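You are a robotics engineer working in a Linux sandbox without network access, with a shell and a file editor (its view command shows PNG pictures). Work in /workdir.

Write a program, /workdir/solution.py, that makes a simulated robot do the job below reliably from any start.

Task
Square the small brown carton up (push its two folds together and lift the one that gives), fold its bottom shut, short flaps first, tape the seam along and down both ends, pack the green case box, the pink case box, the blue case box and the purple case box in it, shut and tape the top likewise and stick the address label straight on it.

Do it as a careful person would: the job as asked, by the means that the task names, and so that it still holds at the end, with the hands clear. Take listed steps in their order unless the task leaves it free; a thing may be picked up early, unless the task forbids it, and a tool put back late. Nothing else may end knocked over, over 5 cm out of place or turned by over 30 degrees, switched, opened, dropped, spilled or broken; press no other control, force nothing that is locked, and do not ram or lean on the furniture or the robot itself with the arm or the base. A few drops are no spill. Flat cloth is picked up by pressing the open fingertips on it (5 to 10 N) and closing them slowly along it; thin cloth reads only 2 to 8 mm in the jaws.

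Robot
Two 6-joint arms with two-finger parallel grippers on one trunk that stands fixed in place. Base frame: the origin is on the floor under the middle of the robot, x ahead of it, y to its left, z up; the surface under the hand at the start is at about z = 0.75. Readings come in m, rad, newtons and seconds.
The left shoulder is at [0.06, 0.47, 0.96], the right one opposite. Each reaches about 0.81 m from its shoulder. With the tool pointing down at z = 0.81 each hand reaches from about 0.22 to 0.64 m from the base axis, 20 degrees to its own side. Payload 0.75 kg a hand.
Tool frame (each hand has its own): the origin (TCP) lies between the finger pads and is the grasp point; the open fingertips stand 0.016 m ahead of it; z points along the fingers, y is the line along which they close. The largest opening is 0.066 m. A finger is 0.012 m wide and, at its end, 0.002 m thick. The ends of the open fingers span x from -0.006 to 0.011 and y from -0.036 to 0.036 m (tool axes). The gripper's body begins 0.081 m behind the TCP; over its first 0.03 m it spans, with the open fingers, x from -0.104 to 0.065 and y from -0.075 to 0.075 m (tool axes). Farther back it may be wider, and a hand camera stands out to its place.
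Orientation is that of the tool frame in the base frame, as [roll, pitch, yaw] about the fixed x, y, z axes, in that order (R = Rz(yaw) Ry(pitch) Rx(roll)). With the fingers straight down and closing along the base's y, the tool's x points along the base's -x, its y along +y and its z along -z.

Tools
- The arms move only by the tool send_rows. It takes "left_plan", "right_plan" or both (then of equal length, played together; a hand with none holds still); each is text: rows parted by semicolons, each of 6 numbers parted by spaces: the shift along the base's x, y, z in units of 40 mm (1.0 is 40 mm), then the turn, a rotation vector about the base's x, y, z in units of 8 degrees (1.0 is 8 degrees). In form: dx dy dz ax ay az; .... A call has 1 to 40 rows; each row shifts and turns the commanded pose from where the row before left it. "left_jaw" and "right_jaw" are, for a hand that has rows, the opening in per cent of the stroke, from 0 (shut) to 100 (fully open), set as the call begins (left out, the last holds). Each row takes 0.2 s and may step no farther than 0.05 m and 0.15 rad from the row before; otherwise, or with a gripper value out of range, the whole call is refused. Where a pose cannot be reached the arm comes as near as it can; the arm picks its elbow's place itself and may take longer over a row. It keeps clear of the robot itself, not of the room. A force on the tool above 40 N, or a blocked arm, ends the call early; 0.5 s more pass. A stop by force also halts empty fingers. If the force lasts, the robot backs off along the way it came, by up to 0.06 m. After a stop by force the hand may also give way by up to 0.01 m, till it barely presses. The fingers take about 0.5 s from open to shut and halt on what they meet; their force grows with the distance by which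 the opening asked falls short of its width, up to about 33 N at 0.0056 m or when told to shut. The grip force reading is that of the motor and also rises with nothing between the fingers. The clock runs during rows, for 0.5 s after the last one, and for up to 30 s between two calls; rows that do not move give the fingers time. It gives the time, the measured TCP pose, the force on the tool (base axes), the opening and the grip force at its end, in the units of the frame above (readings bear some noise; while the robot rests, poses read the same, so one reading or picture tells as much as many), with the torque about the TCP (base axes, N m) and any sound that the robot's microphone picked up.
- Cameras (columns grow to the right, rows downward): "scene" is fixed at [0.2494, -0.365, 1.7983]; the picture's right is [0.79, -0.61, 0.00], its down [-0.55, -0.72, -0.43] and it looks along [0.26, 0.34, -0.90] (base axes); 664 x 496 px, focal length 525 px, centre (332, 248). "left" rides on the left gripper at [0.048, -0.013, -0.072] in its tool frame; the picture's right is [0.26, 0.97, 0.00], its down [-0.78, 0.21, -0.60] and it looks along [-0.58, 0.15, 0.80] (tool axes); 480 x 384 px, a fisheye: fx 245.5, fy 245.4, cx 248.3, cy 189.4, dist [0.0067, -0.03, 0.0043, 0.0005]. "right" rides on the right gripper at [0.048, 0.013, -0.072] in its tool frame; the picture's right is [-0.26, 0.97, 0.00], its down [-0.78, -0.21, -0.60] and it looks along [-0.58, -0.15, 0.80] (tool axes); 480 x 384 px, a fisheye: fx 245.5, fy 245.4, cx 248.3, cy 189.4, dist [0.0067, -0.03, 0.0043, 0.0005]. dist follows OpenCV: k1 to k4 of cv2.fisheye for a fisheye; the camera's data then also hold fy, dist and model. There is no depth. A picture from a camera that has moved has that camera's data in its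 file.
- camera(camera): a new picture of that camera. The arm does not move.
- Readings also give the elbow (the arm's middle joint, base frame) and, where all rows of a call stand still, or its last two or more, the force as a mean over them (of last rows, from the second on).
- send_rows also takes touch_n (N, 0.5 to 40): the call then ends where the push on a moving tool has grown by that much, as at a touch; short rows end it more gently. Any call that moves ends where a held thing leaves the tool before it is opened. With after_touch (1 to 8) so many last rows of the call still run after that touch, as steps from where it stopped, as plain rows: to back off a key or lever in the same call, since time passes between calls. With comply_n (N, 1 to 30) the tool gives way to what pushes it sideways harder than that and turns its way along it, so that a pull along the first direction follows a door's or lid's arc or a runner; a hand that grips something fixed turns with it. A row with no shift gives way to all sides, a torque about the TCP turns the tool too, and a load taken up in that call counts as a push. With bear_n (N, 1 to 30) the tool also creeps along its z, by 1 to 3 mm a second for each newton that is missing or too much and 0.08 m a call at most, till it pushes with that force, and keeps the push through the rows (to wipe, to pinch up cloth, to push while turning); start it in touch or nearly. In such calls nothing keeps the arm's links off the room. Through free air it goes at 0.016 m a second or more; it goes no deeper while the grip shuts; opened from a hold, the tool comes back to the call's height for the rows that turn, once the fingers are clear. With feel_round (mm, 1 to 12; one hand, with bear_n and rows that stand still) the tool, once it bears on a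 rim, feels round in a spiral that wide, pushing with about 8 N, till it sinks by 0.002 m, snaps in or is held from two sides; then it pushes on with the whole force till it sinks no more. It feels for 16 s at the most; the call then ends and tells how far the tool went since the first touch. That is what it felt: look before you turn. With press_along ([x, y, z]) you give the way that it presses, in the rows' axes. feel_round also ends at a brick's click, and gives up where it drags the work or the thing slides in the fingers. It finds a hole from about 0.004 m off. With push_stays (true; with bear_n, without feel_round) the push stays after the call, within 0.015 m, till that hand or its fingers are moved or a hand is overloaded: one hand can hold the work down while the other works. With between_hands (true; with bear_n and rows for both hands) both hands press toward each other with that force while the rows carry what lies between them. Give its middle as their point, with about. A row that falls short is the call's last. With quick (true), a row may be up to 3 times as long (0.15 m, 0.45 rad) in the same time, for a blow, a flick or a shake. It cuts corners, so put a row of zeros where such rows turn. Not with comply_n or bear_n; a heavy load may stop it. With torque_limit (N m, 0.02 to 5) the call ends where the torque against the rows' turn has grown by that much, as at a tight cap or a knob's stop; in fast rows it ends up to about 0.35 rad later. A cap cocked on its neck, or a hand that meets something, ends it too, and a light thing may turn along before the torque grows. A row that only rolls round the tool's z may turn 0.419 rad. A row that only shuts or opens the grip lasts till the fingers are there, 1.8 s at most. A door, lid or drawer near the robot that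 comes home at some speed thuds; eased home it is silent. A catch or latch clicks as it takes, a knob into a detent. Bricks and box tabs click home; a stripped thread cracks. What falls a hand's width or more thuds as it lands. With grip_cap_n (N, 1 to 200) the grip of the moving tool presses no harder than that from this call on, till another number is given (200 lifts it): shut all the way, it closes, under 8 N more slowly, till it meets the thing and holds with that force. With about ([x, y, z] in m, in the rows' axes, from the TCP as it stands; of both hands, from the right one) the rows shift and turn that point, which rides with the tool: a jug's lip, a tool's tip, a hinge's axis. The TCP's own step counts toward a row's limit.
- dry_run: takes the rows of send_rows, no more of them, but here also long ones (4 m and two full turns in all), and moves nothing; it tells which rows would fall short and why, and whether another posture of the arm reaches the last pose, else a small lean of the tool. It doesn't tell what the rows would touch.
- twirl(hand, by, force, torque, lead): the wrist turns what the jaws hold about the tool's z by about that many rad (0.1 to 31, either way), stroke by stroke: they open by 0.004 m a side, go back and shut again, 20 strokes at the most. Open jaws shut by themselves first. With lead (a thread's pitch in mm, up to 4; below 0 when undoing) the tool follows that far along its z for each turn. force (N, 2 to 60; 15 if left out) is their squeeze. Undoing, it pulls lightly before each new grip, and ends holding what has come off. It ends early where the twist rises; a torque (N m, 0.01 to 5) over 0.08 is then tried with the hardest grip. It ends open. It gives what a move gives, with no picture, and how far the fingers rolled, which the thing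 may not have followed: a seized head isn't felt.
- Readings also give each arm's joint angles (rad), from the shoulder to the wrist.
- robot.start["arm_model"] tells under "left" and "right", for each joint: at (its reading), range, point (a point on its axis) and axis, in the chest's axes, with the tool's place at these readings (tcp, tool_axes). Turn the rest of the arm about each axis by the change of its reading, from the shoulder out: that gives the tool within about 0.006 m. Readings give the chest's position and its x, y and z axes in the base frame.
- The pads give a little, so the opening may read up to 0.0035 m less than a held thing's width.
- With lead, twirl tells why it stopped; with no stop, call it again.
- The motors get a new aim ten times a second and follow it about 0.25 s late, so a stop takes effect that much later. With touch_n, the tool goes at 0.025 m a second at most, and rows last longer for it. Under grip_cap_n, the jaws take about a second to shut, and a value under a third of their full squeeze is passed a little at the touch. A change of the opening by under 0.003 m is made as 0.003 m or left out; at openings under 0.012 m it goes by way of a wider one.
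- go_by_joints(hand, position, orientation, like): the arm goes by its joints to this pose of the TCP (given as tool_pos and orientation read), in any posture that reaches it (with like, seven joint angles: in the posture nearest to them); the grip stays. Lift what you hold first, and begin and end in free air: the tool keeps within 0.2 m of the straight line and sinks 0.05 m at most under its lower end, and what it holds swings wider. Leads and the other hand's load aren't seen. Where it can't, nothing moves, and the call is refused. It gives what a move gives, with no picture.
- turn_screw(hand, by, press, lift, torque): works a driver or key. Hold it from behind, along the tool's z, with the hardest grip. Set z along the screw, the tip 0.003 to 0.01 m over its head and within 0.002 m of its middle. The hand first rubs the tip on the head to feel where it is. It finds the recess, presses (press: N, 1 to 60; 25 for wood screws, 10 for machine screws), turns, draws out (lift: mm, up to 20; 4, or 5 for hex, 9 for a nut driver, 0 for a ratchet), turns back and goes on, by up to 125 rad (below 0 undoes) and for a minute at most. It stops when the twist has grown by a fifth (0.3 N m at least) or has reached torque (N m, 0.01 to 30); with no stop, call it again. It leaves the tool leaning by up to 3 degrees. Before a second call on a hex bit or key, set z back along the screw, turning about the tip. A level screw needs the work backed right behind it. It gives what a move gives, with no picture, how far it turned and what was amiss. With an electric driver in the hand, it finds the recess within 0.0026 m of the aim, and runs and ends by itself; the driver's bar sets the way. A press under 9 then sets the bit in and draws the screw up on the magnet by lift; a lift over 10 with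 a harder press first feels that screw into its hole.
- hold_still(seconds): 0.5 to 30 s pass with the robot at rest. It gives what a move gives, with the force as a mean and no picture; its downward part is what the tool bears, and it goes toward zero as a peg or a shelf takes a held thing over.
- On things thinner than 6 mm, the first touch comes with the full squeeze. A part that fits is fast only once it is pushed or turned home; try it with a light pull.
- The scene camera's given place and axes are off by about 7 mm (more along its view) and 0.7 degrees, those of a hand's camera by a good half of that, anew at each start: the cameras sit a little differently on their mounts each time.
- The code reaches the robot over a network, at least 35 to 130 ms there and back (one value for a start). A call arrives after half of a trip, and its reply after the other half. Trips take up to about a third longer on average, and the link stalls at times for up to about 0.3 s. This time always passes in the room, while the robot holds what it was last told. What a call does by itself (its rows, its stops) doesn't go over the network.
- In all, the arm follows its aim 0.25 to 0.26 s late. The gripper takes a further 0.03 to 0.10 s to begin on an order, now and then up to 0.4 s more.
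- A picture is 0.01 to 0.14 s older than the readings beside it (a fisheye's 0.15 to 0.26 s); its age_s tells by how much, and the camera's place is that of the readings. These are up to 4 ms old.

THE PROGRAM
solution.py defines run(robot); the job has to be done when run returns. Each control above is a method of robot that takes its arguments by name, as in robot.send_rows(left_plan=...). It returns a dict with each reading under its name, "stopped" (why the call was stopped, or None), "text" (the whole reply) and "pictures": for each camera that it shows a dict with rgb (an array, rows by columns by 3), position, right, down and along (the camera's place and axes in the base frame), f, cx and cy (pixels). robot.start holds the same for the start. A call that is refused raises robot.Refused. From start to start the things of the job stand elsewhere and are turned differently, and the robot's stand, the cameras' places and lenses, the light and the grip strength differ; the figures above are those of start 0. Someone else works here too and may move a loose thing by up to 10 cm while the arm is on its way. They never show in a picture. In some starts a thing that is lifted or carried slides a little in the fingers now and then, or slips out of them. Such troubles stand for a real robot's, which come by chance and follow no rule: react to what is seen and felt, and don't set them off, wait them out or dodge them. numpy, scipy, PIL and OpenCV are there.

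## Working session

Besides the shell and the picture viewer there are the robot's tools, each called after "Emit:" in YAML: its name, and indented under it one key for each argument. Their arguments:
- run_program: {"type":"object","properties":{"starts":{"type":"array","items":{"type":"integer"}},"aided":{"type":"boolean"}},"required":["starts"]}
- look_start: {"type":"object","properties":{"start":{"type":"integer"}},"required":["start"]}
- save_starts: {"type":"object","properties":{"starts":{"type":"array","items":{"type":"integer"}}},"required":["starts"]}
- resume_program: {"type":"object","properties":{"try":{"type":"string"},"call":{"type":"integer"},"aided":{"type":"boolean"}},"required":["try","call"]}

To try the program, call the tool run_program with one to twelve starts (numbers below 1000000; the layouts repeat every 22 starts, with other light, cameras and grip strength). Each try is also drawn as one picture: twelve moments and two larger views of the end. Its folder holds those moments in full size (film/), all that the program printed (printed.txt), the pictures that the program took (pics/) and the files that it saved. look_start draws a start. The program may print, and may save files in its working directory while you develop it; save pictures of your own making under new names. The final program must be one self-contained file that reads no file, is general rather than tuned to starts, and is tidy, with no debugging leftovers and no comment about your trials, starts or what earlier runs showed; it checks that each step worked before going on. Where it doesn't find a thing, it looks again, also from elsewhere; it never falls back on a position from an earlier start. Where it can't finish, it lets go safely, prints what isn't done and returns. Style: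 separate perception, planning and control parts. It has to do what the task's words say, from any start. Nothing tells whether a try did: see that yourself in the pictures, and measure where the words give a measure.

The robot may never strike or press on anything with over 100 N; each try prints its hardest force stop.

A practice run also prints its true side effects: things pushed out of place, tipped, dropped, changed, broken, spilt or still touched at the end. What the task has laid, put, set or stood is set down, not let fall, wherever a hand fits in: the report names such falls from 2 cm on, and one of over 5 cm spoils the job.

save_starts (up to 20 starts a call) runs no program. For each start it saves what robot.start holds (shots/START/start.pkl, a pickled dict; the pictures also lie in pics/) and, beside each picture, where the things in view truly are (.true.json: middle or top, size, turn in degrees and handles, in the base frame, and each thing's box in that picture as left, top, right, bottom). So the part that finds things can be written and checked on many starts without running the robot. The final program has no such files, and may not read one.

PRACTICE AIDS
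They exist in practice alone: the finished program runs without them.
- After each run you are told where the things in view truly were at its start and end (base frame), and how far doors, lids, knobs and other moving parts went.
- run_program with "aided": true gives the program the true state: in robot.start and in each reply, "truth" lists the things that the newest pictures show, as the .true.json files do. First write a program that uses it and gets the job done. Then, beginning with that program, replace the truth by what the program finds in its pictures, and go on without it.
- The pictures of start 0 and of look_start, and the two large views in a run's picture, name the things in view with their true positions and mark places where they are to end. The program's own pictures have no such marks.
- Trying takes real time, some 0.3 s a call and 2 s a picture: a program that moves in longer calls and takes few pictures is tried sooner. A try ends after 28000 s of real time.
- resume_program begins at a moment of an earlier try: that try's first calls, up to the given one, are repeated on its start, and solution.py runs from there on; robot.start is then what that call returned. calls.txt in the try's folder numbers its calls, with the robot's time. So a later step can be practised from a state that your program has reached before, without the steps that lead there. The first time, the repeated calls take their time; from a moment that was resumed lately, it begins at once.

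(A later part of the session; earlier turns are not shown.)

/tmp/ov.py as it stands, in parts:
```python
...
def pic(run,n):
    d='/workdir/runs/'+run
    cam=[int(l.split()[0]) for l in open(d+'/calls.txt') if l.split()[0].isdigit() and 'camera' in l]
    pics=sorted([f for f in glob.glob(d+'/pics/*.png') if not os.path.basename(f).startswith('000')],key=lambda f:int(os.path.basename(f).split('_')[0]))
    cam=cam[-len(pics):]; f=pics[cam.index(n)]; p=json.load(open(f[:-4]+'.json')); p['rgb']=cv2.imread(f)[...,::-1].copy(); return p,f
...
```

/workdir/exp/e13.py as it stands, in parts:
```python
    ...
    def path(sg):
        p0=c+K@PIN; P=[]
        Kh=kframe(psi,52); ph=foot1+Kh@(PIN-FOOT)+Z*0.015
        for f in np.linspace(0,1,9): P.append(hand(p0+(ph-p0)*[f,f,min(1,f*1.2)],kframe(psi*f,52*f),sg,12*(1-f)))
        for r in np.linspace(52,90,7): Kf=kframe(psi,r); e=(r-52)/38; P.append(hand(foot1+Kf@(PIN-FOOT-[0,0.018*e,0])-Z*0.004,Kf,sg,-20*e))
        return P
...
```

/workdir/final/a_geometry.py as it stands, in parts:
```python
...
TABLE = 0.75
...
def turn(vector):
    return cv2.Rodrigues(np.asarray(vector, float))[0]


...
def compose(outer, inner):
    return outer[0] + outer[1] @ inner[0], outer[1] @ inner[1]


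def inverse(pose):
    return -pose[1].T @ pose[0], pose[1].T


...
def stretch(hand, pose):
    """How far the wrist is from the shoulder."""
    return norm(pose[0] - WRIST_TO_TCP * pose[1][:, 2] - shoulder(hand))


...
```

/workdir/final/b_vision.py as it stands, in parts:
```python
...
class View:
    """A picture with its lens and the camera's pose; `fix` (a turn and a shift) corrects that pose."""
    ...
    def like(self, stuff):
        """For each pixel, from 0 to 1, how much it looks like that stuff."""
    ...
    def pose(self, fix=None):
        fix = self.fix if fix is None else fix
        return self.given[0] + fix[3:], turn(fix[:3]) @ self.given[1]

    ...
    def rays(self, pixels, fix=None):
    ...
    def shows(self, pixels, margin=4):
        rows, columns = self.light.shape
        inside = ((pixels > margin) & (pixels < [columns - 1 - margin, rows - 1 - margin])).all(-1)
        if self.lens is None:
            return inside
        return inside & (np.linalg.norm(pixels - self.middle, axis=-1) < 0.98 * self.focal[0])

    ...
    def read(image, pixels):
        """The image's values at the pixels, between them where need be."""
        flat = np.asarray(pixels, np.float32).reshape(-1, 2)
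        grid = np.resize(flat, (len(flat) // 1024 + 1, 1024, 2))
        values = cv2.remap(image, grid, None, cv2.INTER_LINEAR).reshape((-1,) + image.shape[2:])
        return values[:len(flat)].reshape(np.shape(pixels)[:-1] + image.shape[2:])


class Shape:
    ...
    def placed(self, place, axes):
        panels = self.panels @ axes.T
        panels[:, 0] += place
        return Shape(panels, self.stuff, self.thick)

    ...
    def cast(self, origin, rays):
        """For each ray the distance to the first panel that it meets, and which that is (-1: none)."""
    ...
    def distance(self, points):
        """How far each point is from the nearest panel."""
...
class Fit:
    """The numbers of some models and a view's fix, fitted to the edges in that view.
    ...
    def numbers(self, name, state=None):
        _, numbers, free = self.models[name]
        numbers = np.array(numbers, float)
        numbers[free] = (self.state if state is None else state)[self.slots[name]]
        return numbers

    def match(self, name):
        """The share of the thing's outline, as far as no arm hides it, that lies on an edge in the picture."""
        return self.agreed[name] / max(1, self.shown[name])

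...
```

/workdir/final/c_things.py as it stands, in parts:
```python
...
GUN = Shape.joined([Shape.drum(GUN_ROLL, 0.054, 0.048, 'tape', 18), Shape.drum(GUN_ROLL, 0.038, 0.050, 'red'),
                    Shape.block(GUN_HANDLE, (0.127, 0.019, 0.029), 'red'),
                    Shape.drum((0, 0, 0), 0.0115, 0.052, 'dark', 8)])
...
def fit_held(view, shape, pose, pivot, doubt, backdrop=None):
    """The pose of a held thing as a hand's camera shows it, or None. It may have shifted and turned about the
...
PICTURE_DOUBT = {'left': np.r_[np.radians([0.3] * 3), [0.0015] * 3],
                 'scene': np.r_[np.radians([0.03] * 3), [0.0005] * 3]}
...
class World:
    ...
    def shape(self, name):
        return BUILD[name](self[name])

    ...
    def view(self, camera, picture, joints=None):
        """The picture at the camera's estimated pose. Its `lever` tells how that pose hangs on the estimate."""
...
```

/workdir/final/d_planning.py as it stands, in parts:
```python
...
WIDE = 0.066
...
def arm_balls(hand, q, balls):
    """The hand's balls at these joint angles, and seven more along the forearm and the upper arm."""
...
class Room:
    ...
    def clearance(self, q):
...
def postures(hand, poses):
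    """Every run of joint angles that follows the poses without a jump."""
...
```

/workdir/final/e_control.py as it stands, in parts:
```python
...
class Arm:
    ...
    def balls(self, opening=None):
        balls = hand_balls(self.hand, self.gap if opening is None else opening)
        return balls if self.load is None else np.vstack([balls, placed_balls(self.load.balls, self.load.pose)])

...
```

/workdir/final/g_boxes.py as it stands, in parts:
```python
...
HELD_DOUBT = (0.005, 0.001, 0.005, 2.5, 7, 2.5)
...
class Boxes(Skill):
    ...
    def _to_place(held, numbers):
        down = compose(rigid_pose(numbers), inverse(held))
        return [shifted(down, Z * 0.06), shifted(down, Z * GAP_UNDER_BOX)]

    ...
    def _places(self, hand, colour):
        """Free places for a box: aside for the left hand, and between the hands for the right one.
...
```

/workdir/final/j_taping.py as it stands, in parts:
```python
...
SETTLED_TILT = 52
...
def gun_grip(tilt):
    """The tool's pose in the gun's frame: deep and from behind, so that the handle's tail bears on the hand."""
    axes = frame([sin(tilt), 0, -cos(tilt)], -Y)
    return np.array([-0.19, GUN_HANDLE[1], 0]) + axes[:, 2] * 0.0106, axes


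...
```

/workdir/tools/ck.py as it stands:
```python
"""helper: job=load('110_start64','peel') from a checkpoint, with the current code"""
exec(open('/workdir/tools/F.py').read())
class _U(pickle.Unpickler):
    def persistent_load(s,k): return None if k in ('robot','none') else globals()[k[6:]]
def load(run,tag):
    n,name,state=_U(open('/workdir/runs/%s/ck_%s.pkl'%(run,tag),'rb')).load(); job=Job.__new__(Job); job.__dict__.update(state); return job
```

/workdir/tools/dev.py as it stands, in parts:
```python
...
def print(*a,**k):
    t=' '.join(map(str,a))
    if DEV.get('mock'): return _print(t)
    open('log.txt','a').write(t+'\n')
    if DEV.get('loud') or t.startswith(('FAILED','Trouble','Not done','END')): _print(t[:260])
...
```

View /workdir/view/a.png

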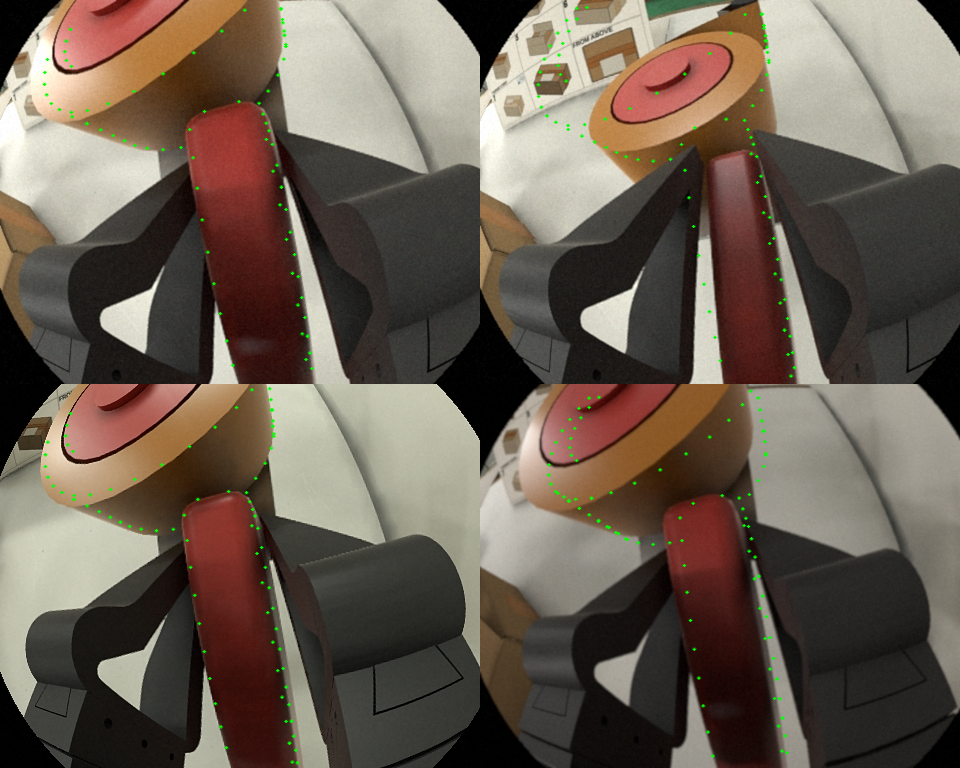

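```bash
cd /workdir && cat final/b_vision.py
```

```text
# ======================================================================================
# Perception: pictures, and edge models fitted to them
# ======================================================================================

# Hues as (log red/green, log blue/green) under white light.
HUES = {'card': (0.20, -0.275), 'tape': (0.40, -0.80), 'red': (0.95, -0.06), 'green': (-0.65, -0.39),
        'pink': (0.37, 0.21), 'blue': (-0.36, 0.64), 'purple': (0.40, 0.73)}


def ramp(x, low, high):
    return np.clip((x - low) / (high - low), 0, 1)


class View:
    """A picture with its lens and the camera's pose; `fix` (a turn and a shift) corrects that pose."""

    def __init__(self, picture, pose, white=None):
        self.rgb = np.asarray(picture['rgb'])
        self.given, self.fix = pose, np.zeros(6)
        self.focal = np.array([picture['f'], picture.get('fy', picture['f'])])
        self.middle = np.array([picture['cx'], picture['cy']]) - 0.5
        self.lens = np.array(picture['dist'], float) if picture.get('model') == 'fisheye' else None
        self.colour = cv2.GaussianBlur(self.rgb.astype(np.float32), (0, 0), 0.7) + 4
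        self.white, bright = self._white(white)
        self.hue = np.log(self.colour[..., ::2] / self.colour[..., 1:2]) - self.white
        self.light = self.colour.mean(2) / bright
        self.maps = {}

    def _white(self, white):
        """The hue of white (found among the lightest pixels unless it is given), and its brightness."""
        c = self.colour[::4, ::4].reshape(-1, 3)
        c = c[c.max(1) < 257]
        hue, dimmest = np.log(c[:, ::2] / c[:, 1:2]), c.min(1)
        if white is None:
            white = np.median(hue[dimmest >= np.percentile(dimmest, 94)], 0)
        grey = (np.linalg.norm(hue - white, axis=1) < 0.1) & (dimmest > 0.5 * np.percentile(dimmest, 97))
        return white, np.percentile(c[grey].mean(1), 75) if grey.sum() > 50 else 190.0

    def like(self, stuff):
        """For each pixel, from 0 to 1, how much it looks like that stuff."""
        if stuff not in self.maps:
            grey = 1 - ramp(np.linalg.norm(self.hue, axis=2), 0.16, 0.28)
            if stuff == 'dark':
                m = np.maximum(grey * (1 - ramp(self.light, 0.38, 0.50)), 1 - ramp(self.light, 0.10, 0.16))
            elif stuff == 'slate':
                m = grey * (1 - ramp(self.light, 0.55, 0.72))
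            elif stuff == 'white':
                m = grey * ramp(self.light, 0.60, 0.85)
            else:
                size = norm(HUES[stuff])
                a, b = unit(HUES[stuff])
                along = self.hue[..., 0] * a + self.hue[..., 1] * b
                across = np.abs(self.hue[..., 0] * b - self.hue[..., 1] * a) / np.maximum(along, 0.1)
                least = 0.62 if stuff == 'tape' else 0.45
                m = (ramp(along / size, least, least + 0.25) * (1 - ramp(across, 0.26, 0.42))
                     * ramp(self.light, 0.10, 0.18))
            self.maps[stuff] = m.astype(np.float32)
        return self.maps[stuff]

    def discount(self, mask):
        """Takes those pixels as telling nothing about card."""
        self.maps.update(card=self.like('card') * (1 - mask) + mask / 2, dark=np.maximum(self.like('dark'), mask))

    def pose(self, fix=None):
        fix = self.fix if fix is None else fix
        return self.given[0] + fix[3:], turn(fix[:3]) @ self.given[1]

    def _bend(self, angle):
        k, a2 = self.lens, angle * angle
        return 1 + a2 * (k[0] + a2 * (k[1] + a2 * (k[2] + a2 * k[3])))

    def project(self, points, fix=None):
        place, axes = self.pose(fix)
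        P = (np.asarray(points, float) - place) @ axes
        if self.lens is None:
            return P[..., :2] / np.maximum(P[..., 2:], 1e-6) * self.focal + self.middle
        r = np.maximum(np.hypot(P[..., 0], P[..., 1]), 1e-9)
        angle = np.minimum(np.arctan2(r, P[..., 2]), 1.7)
        return P[..., :2] * (angle * self._bend(angle) / r)[..., None] * self.focal + self.middle

    def rays(self, pixels, fix=None):
        m = (np.asarray(pixels, float) - self.middle) / self.focal
        r = np.maximum(np.hypot(m[..., 0], m[..., 1]), 1e-9)
        angle = np.arctan(r) if self.lens is None else r
        if self.lens is not None:
            for _ in range(8):
                angle = np.minimum(r / self._bend(angle), 1.7)
        d = np.concatenate([m * (np.sin(angle) / r)[..., None], np.cos(angle)[..., None]], -1)
        return d @ self.pose(fix)[1].T

    def on_level(self, pixels, height):
        place, d = self.pose()[0], self.rays(pixels)
        return place + d * ((height - place[2]) / np.minimum(d[..., 2], -1e-3))[..., None]

    def shows(self, pixels, margin=4):
        rows, columns = self.light.shape
        inside = ((pixels > margin) & (pixels < [columns - 1 - margin, rows - 1 - margin])).all(-1)
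        if self.lens is None:
            return inside
        return inside & (np.linalg.norm(pixels - self.middle, axis=-1) < 0.98 * self.focal[0])

    @staticmethod
    def read(image, pixels):
        """The image's values at the pixels, between them where need be."""
        flat = np.asarray(pixels, np.float32).reshape(-1, 2)
        grid = np.resize(flat, (len(flat) // 1024 + 1, 1024, 2))
        values = cv2.remap(image, grid, None, cv2.INTER_LINEAR).reshape((-1,) + image.shape[2:])
        return values[:len(flat)].reshape(np.shape(pixels)[:-1] + image.shape[2:])


class Shape:
    """Flat panels, each a corner and two sides at right angles, with its stuff and thickness."""

    def __init__(self, panels, stuff, thick):
        self.panels, self.stuff, self.thick = np.asarray(panels, float), list(stuff), np.asarray(thick, float)
        normals = np.cross(self.panels[:, 1], self.panels[:, 2])
        self.normals = normals / np.linalg.norm(normals, axis=1, keepdims=True)

    @classmethod
    def joined(cls, shapes):
        return cls(np.concatenate([s.panels for s in shapes]), sum((s.stuff for s in shapes), []),
                   np.concatenate([s.thick for s in shapes]))

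    @classmethod
    def block(cls, middle, size, stuff='', axes=np.eye(3)):
        sides = axes.T * np.array(size)[:, None]
        corner = np.array(middle) - sides.sum(0) / 2
        return cls([(corner + sides[k] * end, sides[k - 1], sides[k - 2]) for k in range(3) for end in (0, 1)],
                   [stuff] * 6, [0] * 6)

    @classmethod
    def drum(cls, middle, radius, height, stuff, sides=14):
        """A cylinder about z, as a prism whose ends are each a fan of strips."""
        panels, half, radius = [], math.pi / sides * radius, radius * 0.993
        for k in range(sides):
            out, round_ = rz(360 * k / sides)[:, :2].T
            corner = np.array(middle) + out * radius - round_ * half - Z * height / 2
            panels.append((corner, 2 * half * round_, height * Z))
            if k < sides / 2:
                panels += [(corner + end * height * Z, 2 * half * round_, -2 * radius * out) for end in (0, 1)]
        return cls(panels, [stuff] * len(panels), [0] * len(panels))

    def placed(self, place, axes):
        panels = self.panels @ axes.T
        panels[:, 0] += place
        return Shape(panels, self.stuff, self.thick)

    def points(self, panel, where):
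        p = self.panels[panel]
        return p[:, 0] + p[:, 1] * where[:, :1] + p[:, 2] * where[:, 1:]

    def cast(self, origin, rays):
        """For each ray the distance to the first panel that it meets, and which that is (-1: none)."""
        corner = self.panels[:, 0] - origin
        slope = rays @ self.normals.T
        far = (corner * self.normals).sum(1) / np.where(np.abs(slope) < 1e-9, 1e-9, slope)
        hit = far > 0
        for side in (self.panels[:, 1], self.panels[:, 2]):
            share = (far * (rays @ side.T) - (corner * side).sum(1)) / (side * side).sum(1)
            hit &= (share >= 0) & (share <= 1)
        far = np.where(hit, far, np.inf)
        return far.min(1), np.where(hit.any(1), far.argmin(1), -1)

    def distance(self, points):
        """How far each point is from the nearest panel."""
        corner, square = self.panels[:, 0], 0.0
        for side in (self.panels[:, 1], self.panels[:, 2]):
            length = np.linalg.norm(side, axis=1)
            along = (points @ side.T - (corner * side).sum(1)) / length
            square = square + (along - np.clip(along, 0, length)) ** 2
        square = square + (points @ self.normals.T - (corner * self.normals).sum(1)) ** 2
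        return (np.sqrt(square) - self.thick / 2).min(-1)

    def rims(self, spacing):
        """Points along the panels' edges: panel, place on it, and the edge's direction there."""
        lengths = np.linalg.norm(self.panels[:, 1:], axis=2).ravel()
        counts = np.maximum(1, np.round(lengths / spacing)).astype(int)
        side = np.repeat(np.arange(len(counts)), counts)
        share = (np.arange(len(side)) - np.repeat(np.cumsum(counts) - counts, counts) + 0.5) / counts[side]
        side, share, end = np.tile(side, 2), np.tile(share, 2), np.repeat([0.0, 1.0], len(side))
        where = np.where(side[:, None] % 2, np.column_stack([end, share]), np.column_stack([share, end]))
        return side // 2, where, self.panels[side // 2, 1 + side % 2] / lengths[side, None]


class Edges:
    """The edges of a shape that a view should show, with the stuff on either side of them."""

    def __init__(self, view, shape, fix, spacing=0.008):
        place = view.pose(fix)[0]
        panel, where, along = shape.rims(spacing)
        points = shape.points(panel, where)
        far = np.linalg.norm(points - place, axis=1)
        keep = np.flatnonzero(view.shows(view.project(points, fix)))
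        keep = keep[shape.cast(place, (points[keep] - place) / far[keep, None])[0] > far[keep] - 0.002]
        keep = keep[np.unique(np.round(points[keep] * 2000), axis=0, return_index=True)[1]]
        panel, where, points = panel[keep], where[keep], points[keep]
        pixels = view.project(points, fix)
        tangent = view.project(points + 0.001 * along[keep], fix) - pixels
        across = tangent[:, ::-1] * [1, -1] / np.maximum(np.linalg.norm(tangent, axis=1, keepdims=True), 1e-9)
        rays = [view.rays(pixels + s * across, fix) for s in (-0.7, 0.7)]
        (far_a, a), (far_b, b) = [shape.cast(place, r) for r in rays]
        stuff = np.array(shape.stuff + [''])
        bent = np.abs((shape.normals[a] * shape.normals[b]).sum(1)) < 0.85
        apart = np.abs(np.minimum(far_a, 9) - np.minimum(far_b, 9)) > 0.015
        differ = stuff[a] != stuff[b]
        broad = [stuff[shape.cast(place, view.rays(pixels + s * across, fix))[1]] == stuff[side]
                 for s, side in ((-3, a), (3, b))]
        keep = (differ | ((a != b) & (bent | apart))) & broad[0] & broad[1]
        outward = (rays[1] - rays[0]) * ((b < 0) * 1.0 - (a < 0))[:, None]
        lift = np.sign((outward * shape.normals[panel]).sum(1)) * shape.thick[panel] / 2
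        self.view, self.panel, self.where, self.across = view, panel[keep], where[keep], across[keep]
        self.lift, self.sides, self.outline = lift[keep], (stuff[a][keep], stuff[b][keep]), differ[keep]

    def points(self, shape, first=0, chosen=slice(None)):
        """The edge points on that shape, whose panels are counted from `first` on."""
        panel = self.panel[chosen] - first
        return shape.points(panel, self.where[chosen]) + shape.normals[panel] * self.lift[chosen, None]

    def search(self, pixels, reach):
        """Across each edge: how far off the picture's edge is, how clear it is, and whether an arm hides it."""
        view, steps = self.view, np.arange(-reach - 3, reach + 4)
        spots = pixels[:, None] + steps[None, :, None] * self.across[:, None]
        colour = np.log(view.read(view.colour, spots) + 10)
        change = np.linalg.norm(colour[:, 4:-2] - colour[:, 2:-4], axis=2)
        before, after = slice(1, -5), slice(5, -1)
        agrees = np.zeros(change.shape)
        for stuff in (set(self.sides[0]) | set(self.sides[1])) - {''}:
            like = view.read(view.like(stuff), spots)
            a, b = (self.sides[0] == stuff)[:, None], (self.sides[1] == stuff)[:, None]
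            step = (like[:, before] - like[:, after]) * (a * 1.0 - b)
            agrees = np.maximum(agrees, np.where(a & b, like[:, before] * like[:, after], step))
        dark = view.read(view.like('dark'), spots)
        a, b = [~np.isin(side, ('dark', 'slate'))[:, None] for side in self.sides]
        hidden = np.maximum(dark[:, before] * a, dark[:, after] * b)
        score = agrees * (1 - hidden) * change / (change + 0.15) * np.exp(-0.4 * (steps[3:-3] / reach) ** 2)
        row, best = np.arange(len(score)), score.argmax(1)
        for _ in range(3):
            best = np.clip(best, 1, score.shape[1] - 2)
            left, peak, right = [change[row, best + k] for k in (-1, 0, 1)]
            off = best - reach + np.clip(0.5 * (right - left) / np.maximum(2 * peak - left - right, 1e-6), -0.6, 0.6)
            best = best + np.argmax([left, peak, right], 0) - 1
        return off, ramp(score.max(1), 0.12, 0.35), hidden[:, reach] > 0.5


class Fit:
    """The numbers of some models and a view's fix, fitted to the edges in that view.

    `models` maps names to (build, numbers, indices of the free numbers). The unknowns are the fix and then each
    model's free numbers; `mean` and `covariance` tell what is known of them before, and `state` starts there."""

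    def __init__(self, view, models, mean, covariance, reaches, start=None):
        self.view, self.models, self.mean, self.prior = view, models, mean, np.linalg.inv(covariance)
        self.state, self.nudge = (mean if start is None else start).copy(), 0.02 * np.sqrt(np.diag(covariance))
        ends = 6 + np.cumsum([len(free) for _, _, free in models.values()])
        self.slots = {name: np.arange(end - len(models[name][2]), end) for name, end in zip(models, ends)}
        self.covariance, self.agreed, self.shown = covariance, dict.fromkeys(models, 0), dict.fromkeys(models, 0)
        self.merit = 0
        for reach in reaches:
            self._improve(reach)

    def numbers(self, name, state=None):
        _, numbers, free = self.models[name]
        numbers = np.array(numbers, float)
        numbers[free] = (self.state if state is None else state)[self.slots[name]]
        return numbers

    def match(self, name):
        """The share of the thing's outline, as far as no arm hides it, that lies on an edge in the picture."""
        return self.agreed[name] / max(1, self.shown[name])

    def _improve(self, reach):
        view, fix = self.view, self.state[:6]
        shapes = {name: build(self.numbers(name)) for name, (build, _, _) in self.models.items()}
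        whole = Shape.joined(list(shapes.values()))
        edges = Edges(view, whole, fix)
        if not len(edges.panel):
            return
        points = edges.points(whole)
        pixels = view.project(points, fix)
        off, clear, hidden = edges.search(pixels, reach)
        slope, nudges, own, first = np.zeros((len(off), len(self.state))), np.diag(self.nudge), {}, 0
        for j in range(6):
            slope[:, j] = ((view.project(points, fix + nudges[j, :6]) - pixels) * edges.across).sum(1)
        for name, shape in shapes.items():
            mine = own[name] = (edges.panel >= first) & (edges.panel < first + len(shape.panels))
            for j in self.slots[name] if mine.any() else ():
                moved = edges.points(self.models[name][0](self.numbers(name, self.state + nudges[j])), first, mine)
                slope[mine, j] = ((view.project(moved, fix) - pixels[mine]) * edges.across[mine]).sum(1)
            first += len(shape.panels)
        slope /= self.nudge
        step, left = np.zeros(len(self.state)), off
        for width in np.array([0.6, 0.4, 0.28, 0.2, 0.2]) * max(reach, 4):
            weight = clear * np.where(edges.outline, 1, 0.35) / (1 + (left / width) ** 2) ** 2 / max(1.5, width) ** 2
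            self.covariance = np.linalg.inv(slope.T @ (slope * weight[:, None]) + self.prior)
            step = self.covariance @ (slope.T @ (weight * off) + self.prior @ (self.mean - self.state))
            left = off - slope @ step
        self.state += step
        good = (np.abs(left) < 1.6) & (clear > 0.3)
        for name, mine in own.items():
            self.agreed[name] = int((good & mine & edges.outline).sum())
            self.shown[name] = int(((good | ~hidden) & mine & edges.outline).sum())
        self.merit = good.sum() - (~good & ~hidden) @ np.where(edges.outline, 5, 3)


def patches(view, stuff, height, radius, count, core=None):
    """The places on a level over the work table where that stuff makes a patch, maybe round a core of another."""
    cell = 0.005
    grid = np.stack(np.broadcast_arrays(*np.ix_(np.arange(0.1, 0.9, cell), np.arange(-0.9, 0.7, cell)), height), -1)
    pixels = view.project(grid)
    usable = view.shows(pixels) & (grid[..., 0] > 0.25)

    def spread(what, share):
        return cv2.GaussianBlur(view.read(view.like(what), pixels) * usable, (0, 0), share * radius / cell)

    score = spread(stuff, 0.55) - spread(stuff, 1.3)
    score *= (spread(core, 0.2) if core else 1) * (np.abs(grid[..., 0] - 0.53) < 0.25)
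    found = []
    while len(found) < count and score.max() > 0.02:
        found.append(grid.reshape(-1, 3)[score.argmax()])
        score[np.linalg.norm(grid - found[-1], axis=2) < radius] = 0
    return found


def table_rim(view):
    """The pixels of the wooden rim along the table's front, which has the card's hue."""
    xs, ys, tried = np.arange(0.15, 0.40, 0.002), np.arange(-0.7, 0.5, 0.01), []
    for slope in np.arange(-0.04, 0.041, 0.005):
        pixels = view.project(np.stack(np.broadcast_arrays(xs[:, None] + slope * ys, ys, TABLE), -1))
        usable = view.shows(pixels) * (1 - view.read(view.like('dark'), pixels))
        share = (view.read(view.like('card'), pixels) * usable).sum(1) / np.maximum(usable.sum(1), 25)
        rise = share[4:] - share[:-4]
        outer = rise[:-25].argmax()
        inner = outer + 5 + rise[outer + 5:outer + 25].argmin()
        tried.append((rise[outer] - rise[inner], slope, xs[outer + 2], xs[inner + 2]))
    _, slope, outer, inner = max(tried)
    x, y, _ = view.on_level(np.indices(view.light.shape)[::-1].transpose(1, 2, 0), TABLE).transpose(2, 0, 1)
    return cv2.dilate(((x - slope * y > outer) & (x - slope * y < inner)).astype(np.float32), np.ones((3, 3)))


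def slide_to_fit(view, shape, middle, shift, swing):
    """The level shift and the turn about `middle` that lay the shape's outline best on the picture."""
    edges, stuff = Edges(view, shape, view.fix, 0.014), shape.stuff[0]
    before, after = edges.sides
    way = ((before == stuff) & (after == '')) * 1.0 - ((after == stuff) & (before == ''))
    if np.count_nonzero(way) < 6:
        return np.zeros(3)
    points = edges.points(shape)[way != 0]
    distance = norm(middle - view.pose()[0])
    step = min(0.008, max(0.03 * distance, shift / 12))
    blur = 0.6 * step * view.focal[0] / distance
    image = cv2.GaussianBlur(view.like(stuff), (0, 0), blur)
    pixels, far = view.project(points), np.linalg.norm(points - view.pose()[0], axis=1, keepdims=True)
    out = (view.rays(pixels + 1.2 * blur * (edges.across * way[:, None])[way != 0]) - view.rays(pixels)) * far
    line = np.arange(-round(shift / step), round(shift / step) + 1) * step
    shifts = np.array([(a, b, 0) for a in line for b in line if math.hypot(a, b) <= shift + step / 2])
    turns = round(math.radians(swing) * np.linalg.norm((points - middle)[:, :2], axis=1).max() / step / 1.4)
    best, result = -1.0, np.zeros(3)
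    for angle in np.arange(-turns, turns + 1) * swing / max(turns, 1):
        turned = [middle + (points - middle + s * out) @ rz(angle).T for s in (-1, 1)]
        inner, outer = [view.read(image, view.project(outline + shifts[:, None])) for outline in turned]
        score = (inner - outer).mean(1) - 0.15 * np.linalg.norm(shifts, axis=1)
        if score.max() > best:
            best, result = score.max(), np.array([*shifts[score.argmax()][:2], angle])
    return result
```

```bash
cd /workdir && cat > /tmp/ov2.py <<'E'
exec(open('/tmp/ov.py').read().split('ims=[]')[0])
def fits(view,shape,pose,pivot,doubt,starts):
    def moved(numbers):
        axes = turn(np.radians(numbers[3:]))
        return pose[0] + pose[1] @ (pivot + numbers[:3] - axes @ pivot), pose[1] @ axes
    models = {'held': (lambda numbers: shape.placed(*moved(numbers)), np.zeros(6), np.arange(6))}
    covariance = np.diag(np.r_[PICTURE_DOUBT[view.camera] * 0.33, doubt] ** 2)
    out=[]
    for s in starts:
        m=np.r_[np.zeros(6),s]
        f=Fit(view, models, m, covariance, (26, 18, 12, 8, 5, 4), m); out.append((f.agreed['held'],f.match('held'),f.numbers('held'),moved(f.numbers('held'))))
    return out
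if __name__=='__main__':
  for run in sys.argv[1:]:
    for d in sorted(glob.glob('/workdir/runs/%s*'%run)):
      r=d.split('/')[-1]
      if not os.path.exists(d+'/log.txt'): continue
      for tag,n in re.findall(r'== (gun\d*) #(\d+)',open(d+'/log.txt').read()):
        j=load(r,tag); arm=j.body.arms['right']
        if arm.load is None: continue
        p,f=pic(r,int(n)-1); v=j.world.view('right',p,arm.reading)
        nom=inverse(gun_grip(SETTLED_TILT))
        o=fits(v,GUN,compose(arm.pose,nom),inverse(nom)[0],HELD_DOUBT,[(x,0,z,0,sw,0) for x,z in ((0,0),(0,-0.012),(0,-0.024),(0.015,-0.02)) for sw in (-7,0,7)])
        print(r,tag,' | '.join(' '.join('%d/%.2f'%(a,m) for a,m,_,_ in [max(o[k:k+3],key=lambda t:t[0]*t[1])]) for k in range(0,12,3)),np.round(max(o,key=lambda t:t[0]*t[1])[2]*[1e3,1e3,1e3,1,1,1]).astype(int))
E
python3 /tmp/ov2.py 112 110
```

```text
112_start66 gun 25/0.36 | 18/0.24 | 16/0.19 | 23/0.31 [3 1 2 0 0 1]
112_start66 gun2 23/0.37 | 21/0.28 | 13/0.16 | 22/0.29 [ 2  1  3  0 -1  1]
112_start67 gun 19/0.40 | 11/0.15 | 20/0.19 | 19/0.23 [ 4 -1  6 -1 -7  1]
112_start67 gun2 20/0.43 | 19/0.26 | 20/0.21 | 17/0.23 [ 3 -1  6 -1 -7  1]
112_start67 gun3 18/0.33 | 17/0.19 | 22/0.24 | 20/0.22 [ 1  0  5 -1 -8  0]
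112_start67 gun4 22/0.33 | 22/0.31 | 34/0.34 | 27/0.31 [ -5  -1 -24  -2  14   0]
112_start68 gun 40/0.60 | 25/0.42 | 16/0.20 | 17/0.22 [ 4 -1  4  0 -4  0]
112_start68 gun2 39/0.61 | 26/0.34 | 20/0.22 | 21/0.27 [ 3 -1  4  0 -4  0]
112_start68 gun3 42/0.63 | 29/0.42 | 21/0.24 | 22/0.20 [ 4 -1  4  0 -3  0]
112_start68 gun4 42/0.61 | 37/0.57 | 22/0.27 | 24/0.29 [ 4 -1  3  0 -3  0]
112_start68 gun5 40/0.59 | 38/0.53 | 21/0.24 | 24/0.30 [ 4  0  4  0 -3  0]
112_start70 gun 22/0.34 | 20/0.28 | 18/0.21 | 15/0.20 [ 2  0  4 -1 -6  1]
112_start70 gun2 22/0.36 | 20/0.29 | 17/0.15 | 17/0.18 [ 3  0  3  0 -5  1]
112_start71 gun 28/0.45 | 16/0.23 | 13/0.17 | 13/0.20 [ 3 -2  6 -1 -1  0]
112_start71 gun2 32/0.48 | 10/0.18 | 12/0.16 | 12/0.18 [ 3 -1  6 -1 -1  0]
112_start74 gun 22/0.40 | 14/0.20 | 15/0.19 | 16/0.23 [ 3  1  4 -2 -9  0]
112_start74 gun2 21/0.38 | 14/0.19 | 14/0.18 | 18/0.18 [  2   1   6  -1 -10   0]
112_start76 gun 24/0.43 | 16/0.27 | 14/0.19 | 18/0.23 [ 2  0  4 -1 -7  0]
112_start76 gun2 22/0.39 | 11/0.14 | 13/0.13 | 15/0.19 [  2   1   5   0 -11   0]
112_start76 gun3 20/0.40 | 16/0.16 | 13/0.12 | 18/0.16 [  2   0   5   0 -10   0]
112_start86 gun 25/0.45 | 19/0.26 | 9/0.10 | 18/0.23 [  2   1   2   1 -11  -1]
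112_start86 gun2 25/0.45 | 14/0.22 | 7/0.11 | 11/0.14 [  3   1   1   1 -12   0]
112_start86 gun3 26/0.44 | 14/0.21 | 9/0.13 | 17/0.23 [  4   1   2   2 -10   0]
110_start47 gun 25/0.38 | 15/0.20 | 13/0.12 | 16/0.21 [-1  0  5  0 -9  1]
110_start47 gun2 23/0.35 | 16/0.21 | 13/0.14 | 13/0.18 [ 1  1  4  0 -9  0]
110_start59 gun 21/0.40 | 11/0.17 | 8/0.11 | 16/0.22 [ 5  1  3  0 -9  0]
110_start59 gun2 23/0.43 | 11/0.17 | 8/0.12 | 15/0.20 [ 3  1  4  1 -9  0]
110_start60 gun 22/0.42 | 13/0.17 | 17/0.17 | 15/0.22 [ 2  0  6  0 -8  1]
110_start60 gun2 19/0.36 | 12/0.16 | 13/0.18 | 16/0.21 [ 4  1  7  0 -9  0]
110_start61 gun 15/0.24 | 4/0.07 | 5/0.05 | 3/0.03 [ 1  1  5 -1 -4  3]
110_start61 gun2 9/0.14 | 4/0.06 | 4/0.04 | 6/0.06 [-2  1  5 -2 -3  3]
110_start62 gun 26/0.43 | 18/0.27 | 12/0.17 | 16/0.23 [ 3  1  3  2 -2  0]
110_start62 gun2 22/0.42 | 12/0.19 | 7/0.08 | 7/0.11 [  3   1   4   2 -10   0]
110_start63 gun 20/0.32 | 13/0.24 | 10/0.11 | 14/0.22 [ 4 -1  5  0 -1  2]
110_start63 gun2 25/0.44 | 11/0.20 | 9/0.11 | 14/0.23 [ 5 -2  7 -2 -3  0]
110_start64 gun 19/0.31 | 15/0.26 | 5/0.07 | 12/0.19 [ 3  1  4 -2 -4  0]
110_start64 gun2 17/0.25 | 6/0.09 | 1/0.01 | 3/0.04 [ 3  1  5 -2 -2  1]
110_start65 gun 30/0.44 | 27/0.40 | 21/0.24 | 21/0.26 [ 1 -1  3 -1 -3  0]
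110_start65 gun2 23/0.38 | 13/0.18 | 12/0.11 | 14/0.18 [ 3 -1  5  0 -9  1]
```

```bash
cd /workdir && cat > /tmp/ov3.py <<'E'
exec(open('/tmp/ov.py').read().split('ims=[]')[0])
for run in sys.argv[1:]:
    for d in sorted(glob.glob('/workdir/runs/%s*'%run)):
      r=d.split('/')[-1]
      if not os.path.exists(d+'/log.txt'): continue
      L=re.findall(r'== (\S+) #(\d+)',open(d+'/log.txt').read()); o=[]
      cam=[int(l.split()[0]) for l in open(d+'/calls.txt') if l.split()[0].isdigit() and 'camera' in l]
      pics=sorted([f for f in glob.glob(d+'/pics/*.png') if not os.path.basename(f).startswith('000')],key=lambda f:int(os.path.basename(f).split('_')[0])); cam=cam[-len(pics):]
      for (t0,n0),(tag,n) in zip(L,L[1:]):
        if not re.fullmatch(r'gun\d*|(top|bottom)_tape\d*|gun_back\d*',tag): continue
        j=load(r,tag); 
        ks=[k for k,f in zip(cam,pics) if int(n0)<k<=int(n) and f.endswith('right.png')]
        ks=ks[-1:] if re.fullmatch(r'gun\d*',tag) else ks[:1] if 'back' in tag else ks
        for k in ks:
            p,f=pic(r,k); v=j.world.view('right',p,j.body.arms['right'].reading)
            red=v.like('red')>0.5; w=red[200:340].sum(1)
            o.append('%d'%np.median(w))
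        o.append('|')
      print(r,' '.join(o))
E
python3 /tmp/ov3.py 112 110
```

```text
112_start66 71 | 69 59 59 60 | 72 | 72 | 68 59 | 72 |
112_start67 84 | 75 68 | 84 | 85 | 78 68 71 71 71 | 89 | 84 | 75 71 68 69 69 | 90 | 62 | 46 |
112_start68 80 | 76 66 66 61 65 | 80 | 80 | 73 60 66 | 80 | 80 | 68 64 64 63 61 | 80 | 79 | 72 63 64 65 64 | 79 | 80 | 69 74 63 59 63 63 | 70 60 61 60 63 | 71 69 59 63 63 61 | 79 |
112_start70 71 | 72 65 | 74 | 72 | 73 60 | 74 |
112_start71 81 | 77 68 | 81 | 81 | 80 69 | 80 |
112_start73 
112_start74 79 | 71 62 | 80 | 78 | 72 63 | 82 |
112_start76 80 | 75 64 | 82 | 76 | 72 64 63 | 83 | 77 | 71 63 | 83 |
112_start86 74 | 58 54 | 75 | 73 | 55 52 50 49 55 | 75 | 73 | 59 55 | 80 |
110_start47 34 | 50 10 6 | 70 | 60 | 49 51 | 72 |
110_start59 77 | 69 57 | 78 | 76 | 70 61 61 | 75 |
110_start60 72 | 64 58 | 75 | 76 | 74 63 | 81 |
110_start61 71 | 66 54 | 76 | 61 | 59 53 | 75 |
110_start62 85 | 75 68 | 84 | 81 | 70 62 | 85 |
110_start63 91 | 88 74 | 91 | 92 | 88 73 | 91 |
110_start64 74 | 74 62 | 73 | 73 | 72 60 | 73 |
110_start65 73 | 64 58 | 73 | 68 | 55 47 | 73 |
```

```bash
cd /workdir && cat > /tmp/ov4.py <<'E'
exec(open('/tmp/ov.py').read().split('ims=[]')[0])
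def overlap(view,shape):
    pixels = np.indices(view.light.shape)[::-1, ::8, ::8].reshape(2, -1).T
    pixels = pixels[view.shows(pixels) & (view.read(view.like('dark'), pixels) < 0.5)]
    due = shape.cast(view.pose()[0], view.rays(pixels))[1] >= 0
    seen = view.read(np.maximum(view.like('tape'), view.like('red')), pixels) > 0.5
    return (due&seen).sum()/max(1,due.sum()),(due&seen).sum()/max(1,(due|seen).sum())
for run in sys.argv[1:]:
    for d in sorted(glob.glob('/workdir/runs/%s*'%run)):
      r=d.split('/')[-1]
      if not os.path.exists(d+'/log.txt'): continue
      L=re.findall(r'== (\S+) #(\d+)',open(d+'/log.txt').read()); o=[]
      cam=[int(l.split()[0]) for l in open(d+'/calls.txt') if l.split()[0].isdigit() and 'camera' in l]
      pics=sorted([f for f in glob.glob(d+'/pics/*.png') if not os.path.basename(f).startswith('000')],key=lambda f:int(os.path.basename(f).split('_')[0])); cam=cam[-len(pics):]
      for (t0,n0),(tag,n) in zip(L,L[1:]):
        if not re.fullmatch(r'gun\d*|(top|bottom)_tape\d*|gun_back\d*',tag): continue
        j=load(r,tag); arm=j.body.arms['right']
        ks=[k for k,f in zip(cam,pics) if int(n0)<k<=int(n) and f.endswith('right.png')]
        ks=ks[-1:] if re.fullmatch(r'gun\d*',tag) else ks[:1] if 'back' in tag else ks[:2]
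        for k in ks:
            p,f=pic(r,k)
            # camera in tool frame is fixed: use the picture's own pose for the tool
            ax=np.column_stack([p['right'],p['down'],p['along']]); 
            if re.fullmatch(r'gun\d*',tag):
                v=j.world.view('right',p,arm.reading); rel=compose(inverse(arm.pose),v.given); pose=arm.load.pose if arm.load else pose
            v=View(p,rel,j.world.whites.get('right'))
            nom=inverse(gun_grip(SETTLED_TILT))
            a=overlap(v,GUN.placed(*nom))
            q=fit_held(type('V',(),{}) and setattr(v,'camera','right') or v,GUN,pose,inverse(pose)[0],HELD_DOUBT); pose=q or pose
            b=overlap(v,GUN.placed(*pose))
            o.append('%.0f/%.0f'%(a[0]*100,b[0]*100))
        o.append('|')
      print(r,' '.join(o))
E
python3 /tmp/ov4.py 112 110
```

```text
112_start66 54/55 | 60/61 58/60 | 53/57 | 54/55 | 58/60 59/61 | 53/57 |
112_start67 55/56 | 52/54 56/59 | 55/56 | 55/56 | 54/55 57/59 | 59/64 | 57/57 | 51/52 56/58 | 58/59 | 43/43 | 49/51 |
112_start68 62/64 | 60/63 64/67 | 63/65 | 64/66 | 61/63 64/67 | 65/67 | 64/66 | 61/63 66/69 | 63/67 | 65/67 | 60/62 66/69 | 63/67 | 64/65 | 60/62 62/64 | 59/64 62/68 | 59/65 61/66 | 63/71 |
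112_start70 57/56 | 65/64 65/66 | 59/60 | 57/58 | 66/67 64/65 | 57/60 |
112_start71 65/65 | 56/57 54/55 | 64/64 | 65/65 | 58/58 55/56 | 65/66 |
112_start73 
112_start74 56/58 | 51/54 52/56 | 55/57 | 56/58 | 50/52 57/59 | 53/56 |
112_start76 61/62 | 63/64 57/58 | 60/62 | 61/61 | 56/57 58/60 | 60/63 | 61/64 | 58/59 59/61 | 61/67 |
112_start86 51/53 | 46/49 48/51 | 52/55 | 51/53 | 48/52 50/53 | 53/55 | 52/54 | 46/50 53/56 | 58/60 |
110_start47 63/63 | 51/52 51/54 | 56/57 | 61/62 | 57/58 56/57 | 54/58 |
110_start59 55/58 | 54/58 51/55 | 54/58 | 55/58 | 55/58 55/59 | 53/55 |
110_start60 55/56 | 50/52 52/56 | 53/55 | 53/57 | 59/63 59/61 | 53/60 |
110_start61 54/55 | 52/55 48/52 | 51/56 | 54/54 | 47/48 49/51 | 51/54 |
110_start62 56/59 | 58/60 57/60 | 55/58 | 52/54 | 52/55 55/57 | 57/59 |
110_start63 58/60 | 61/61 59/61 | 59/60 | 58/61 | 62/63 61/64 | 59/62 |
110_start64 57/58 | 64/65 55/58 | 56/60 | 56/58 | 66/68 59/63 | 54/59 |
110_start65 53/53 | 63/64 58/59 | 53/54 | 59/59 | 54/56 55/58 | 56/57 |
```

```bash
cd /workdir && sed -i "s|seen = view.read(np.maximum(view.like('tape'), view.like('red')), pixels) > 0.5|seen = view.read(view.hue, pixels) @ [1,-1] > 0.2|" /tmp/ov4.py && python3 /tmp/ov4.py 112 110
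```

```text
112_start66 97/98 | 94/96 94/97 | 95/99 | 97/98 | 94/96 96/98 | 95/99 |
112_start67 95/97 | 90/93 93/96 | 95/97 | 97/98 | 91/93 96/98 | 92/97 | 98/98 | 93/95 96/97 | 97/97 | 79/80 | 85/86 |
112_start68 94/96 | 92/95 93/98 | 94/97 | 96/98 | 93/94 95/99 | 94/96 | 95/97 | 91/94 94/98 | 94/97 | 95/97 | 92/95 94/98 | 94/97 | 95/97 | 91/94 91/95 | 91/95 92/99 | 90/95 89/95 | 89/97 |
112_start70 97/98 | 93/95 95/97 | 97/99 | 98/99 | 94/95 95/96 | 97/99 |
112_start71 93/95 | 97/98 95/96 | 93/95 | 94/96 | 97/98 94/96 | 94/96 |
112_start73 
112_start74 97/98 | 92/95 94/97 | 97/97 | 96/98 | 93/96 96/97 | 96/97 |
112_start76 98/100 | 94/95 96/98 | 98/100 | 97/99 | 94/95 96/98 | 96/99 | 96/99 | 93/95 94/96 | 95/99 |
112_start86 95/97 | 91/96 94/97 | 95/97 | 95/98 | 90/96 93/96 | 93/97 | 95/97 | 91/95 93/96 | 94/96 |
110_start47 97/97 | 92/95 93/96 | 97/98 | 97/98 | 93/95 95/97 | 96/99 |
110_start59 96/99 | 91/96 93/97 | 96/98 | 97/98 | 92/95 95/98 | 96/98 |
110_start60 96/95 | 92/94 93/97 | 94/96 | 94/96 | 91/95 96/98 | 93/99 |
110_start61 93/93 | 92/95 91/96 | 93/97 | 92/92 | 92/94 91/94 | 91/93 |
110_start62 92/95 | 91/94 94/98 | 91/94 | 96/98 | 91/95 94/98 | 95/96 |
110_start63 96/98 | 93/94 95/97 | 96/98 | 96/99 | 92/94 93/97 | 95/99 |
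110_start64 96/97 | 92/94 93/97 | 95/98 | 96/98 | 93/95 92/96 | 94/98 |
110_start65 96/96 | 93/94 95/97 | 95/97 | 95/97 | 90/95 92/96 | 93/97 |
```

```bash
cd /workdir && grep -v "heard" runs/112_start73/log.txt | head -30 | cut -c1-200; cat > /tmp/p73.py <<'E'
import sys; sys.path.insert(0,'/workdir/tools')
from ck import *
j=load('112_start73','clear_purple'); b=j.body; arm=b.arms['right']; B=j.boxes
print({n:np.round(j.world[n],3) for n in j.world.things})
print(B.origins, arm.load.pose, np.round(arm.goal,2))
places=B._places('right','purple'); print(len(places))
room=b.room('right',opening=WIDE)
for c,n in places:
    for run in postures('right',B._to_place(arm.load.pose,n)):
        q=run[-1]; balls=arm_balls('right',q,room.balls); d=room.shape.distance(balls[:,:3])-balls[:,3]
        print(round(c,2),np.round(n[:4],3),'%.4f'%min(room.clearance(q) for q in run),'shape %.4f ball %d/%d'%(d.min(),d.argmin(),len(room.balls)),'table %.4f'%(balls[:,2]-balls[:,3]-TABLE).min())
print('origin',[min(room.clearance(q) for q in run) for run in postures('right',B._to_place(arm.load.pose,B.origins['purple']))],[stretch('right',p) for p in B._to_place(arm.load.pose,B.origins['purple'])])
E
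python3 /tmp/p73.py
```

```text
    est [448 -74 756] yaw -12.2 roll -90 sh -88.0 up [0 0 0 0]
== survey #39 t56
    est [448 -74 756] yaw -12.1 roll -90 sh -88.0 up [0 0 0 0]
== clear_pink #57 t82
    est [447 -74 756] yaw -12.1 roll -90 sh -88.0 up [0 0 0 0]
== clear_blue #73 t107
    est [447 -73 756] yaw -12.1 roll -90 sh -88.0 up [0 0 0 0]
== clear_green #89 t132
    est [426 -94 756] yaw -5.9 roll -90 sh -88.0 up [0 0 0 0]
== flat #100 t154
    est [426 -95 756] yaw -5.9 roll -90 sh -88.0 up [0 0 0 0]
== clear_purple #111 t173
   at #120 choose:1093 < put:1777 < clear_away:1851 < <lambda>:2759
   #120  |R tip 622 -281 829 e(-1 -2 -2) F(-1 -1 -7) g54.4
    est [425 -95 756] yaw -5.9 roll -90 sh -88.0 up [0 0 0 0]
Trouble at "clear purple": the right hand has no room for the next move
== clear_purple2 #121 t190
   at #125 choose:1093 < put:1777 < set_down_held:1860 < recover:2819
   #125  |R tip 621 -283 899 e(1 -2 -2) F(-1 0 -7) g54.4
    est [425 -95 756] yaw -5.9 roll -90 sh -88.0 up [0 0 0 0]
Trouble at "recover": the right hand has no room for the next move
== recover #126 t198
   at #130 choose:1093 < put:1777 < set_down_held:1860 < recover:2819
   #130  |R tip 615 -283 962 e(1 1 0) F(2 0 -6) g54.4
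    est [425 -95 756] yaw -5.9 roll -90 sh -88.0 up [0 0 0 0]
Trouble at "recover": the right hand has no room for the next move
== recover2 #131 t205
   at #134 choose:1093 < put:1777 < set_down_held:1860 < recover:2819
   #134  |R tip 615 -282 968 e(1 1 4) F(-4 -1 -1) g54.4
    est [425 -95 756] yaw -5.9 roll -90 sh -88.0 up [0 0 0 0]
{'feeder': array([  0.655,   0.241,   0.75 , -22.823,   0.   ,   0.   ]), 'gun': array([ 0.647, -0.436,  0.779,  5.553,  0.   ,  0.   ]), 'pink': array([ 0.401,  0.442,  0.769, -4.766,  0.   ,  0.   ,  0.054]), 'blue': array([ 0.401,  0.561,  0.769, 15.237,  0.   ,  0.   ,  0.054]), 'green': array([  0.541,   0.44 ,   0.769, 177.112,   0.   ,   0.   ,   0.054]), 'carton': array([  0.426,  -0.095,   0.   ,  -5.87 , -90.   , -88.   ,   0.   ,   0.   ,   0.   ,   0.   ,   0.   ,   0.   ,   0.   ,   0.   ]), 'purple': array([  0.623,  -0.277,   0.769, -76.727,   0.   ,   0.   ,   0.054])}Traceback (most recent call last):
  File "/tmp/p73.py", line 5, in <module>
    print(B.origins, arm.load.pose, np.round(arm.goal,2))
                     ^^^^^^^^^^^^^
AttributeError: 'NoneType' object has no attribute 'pose'
```

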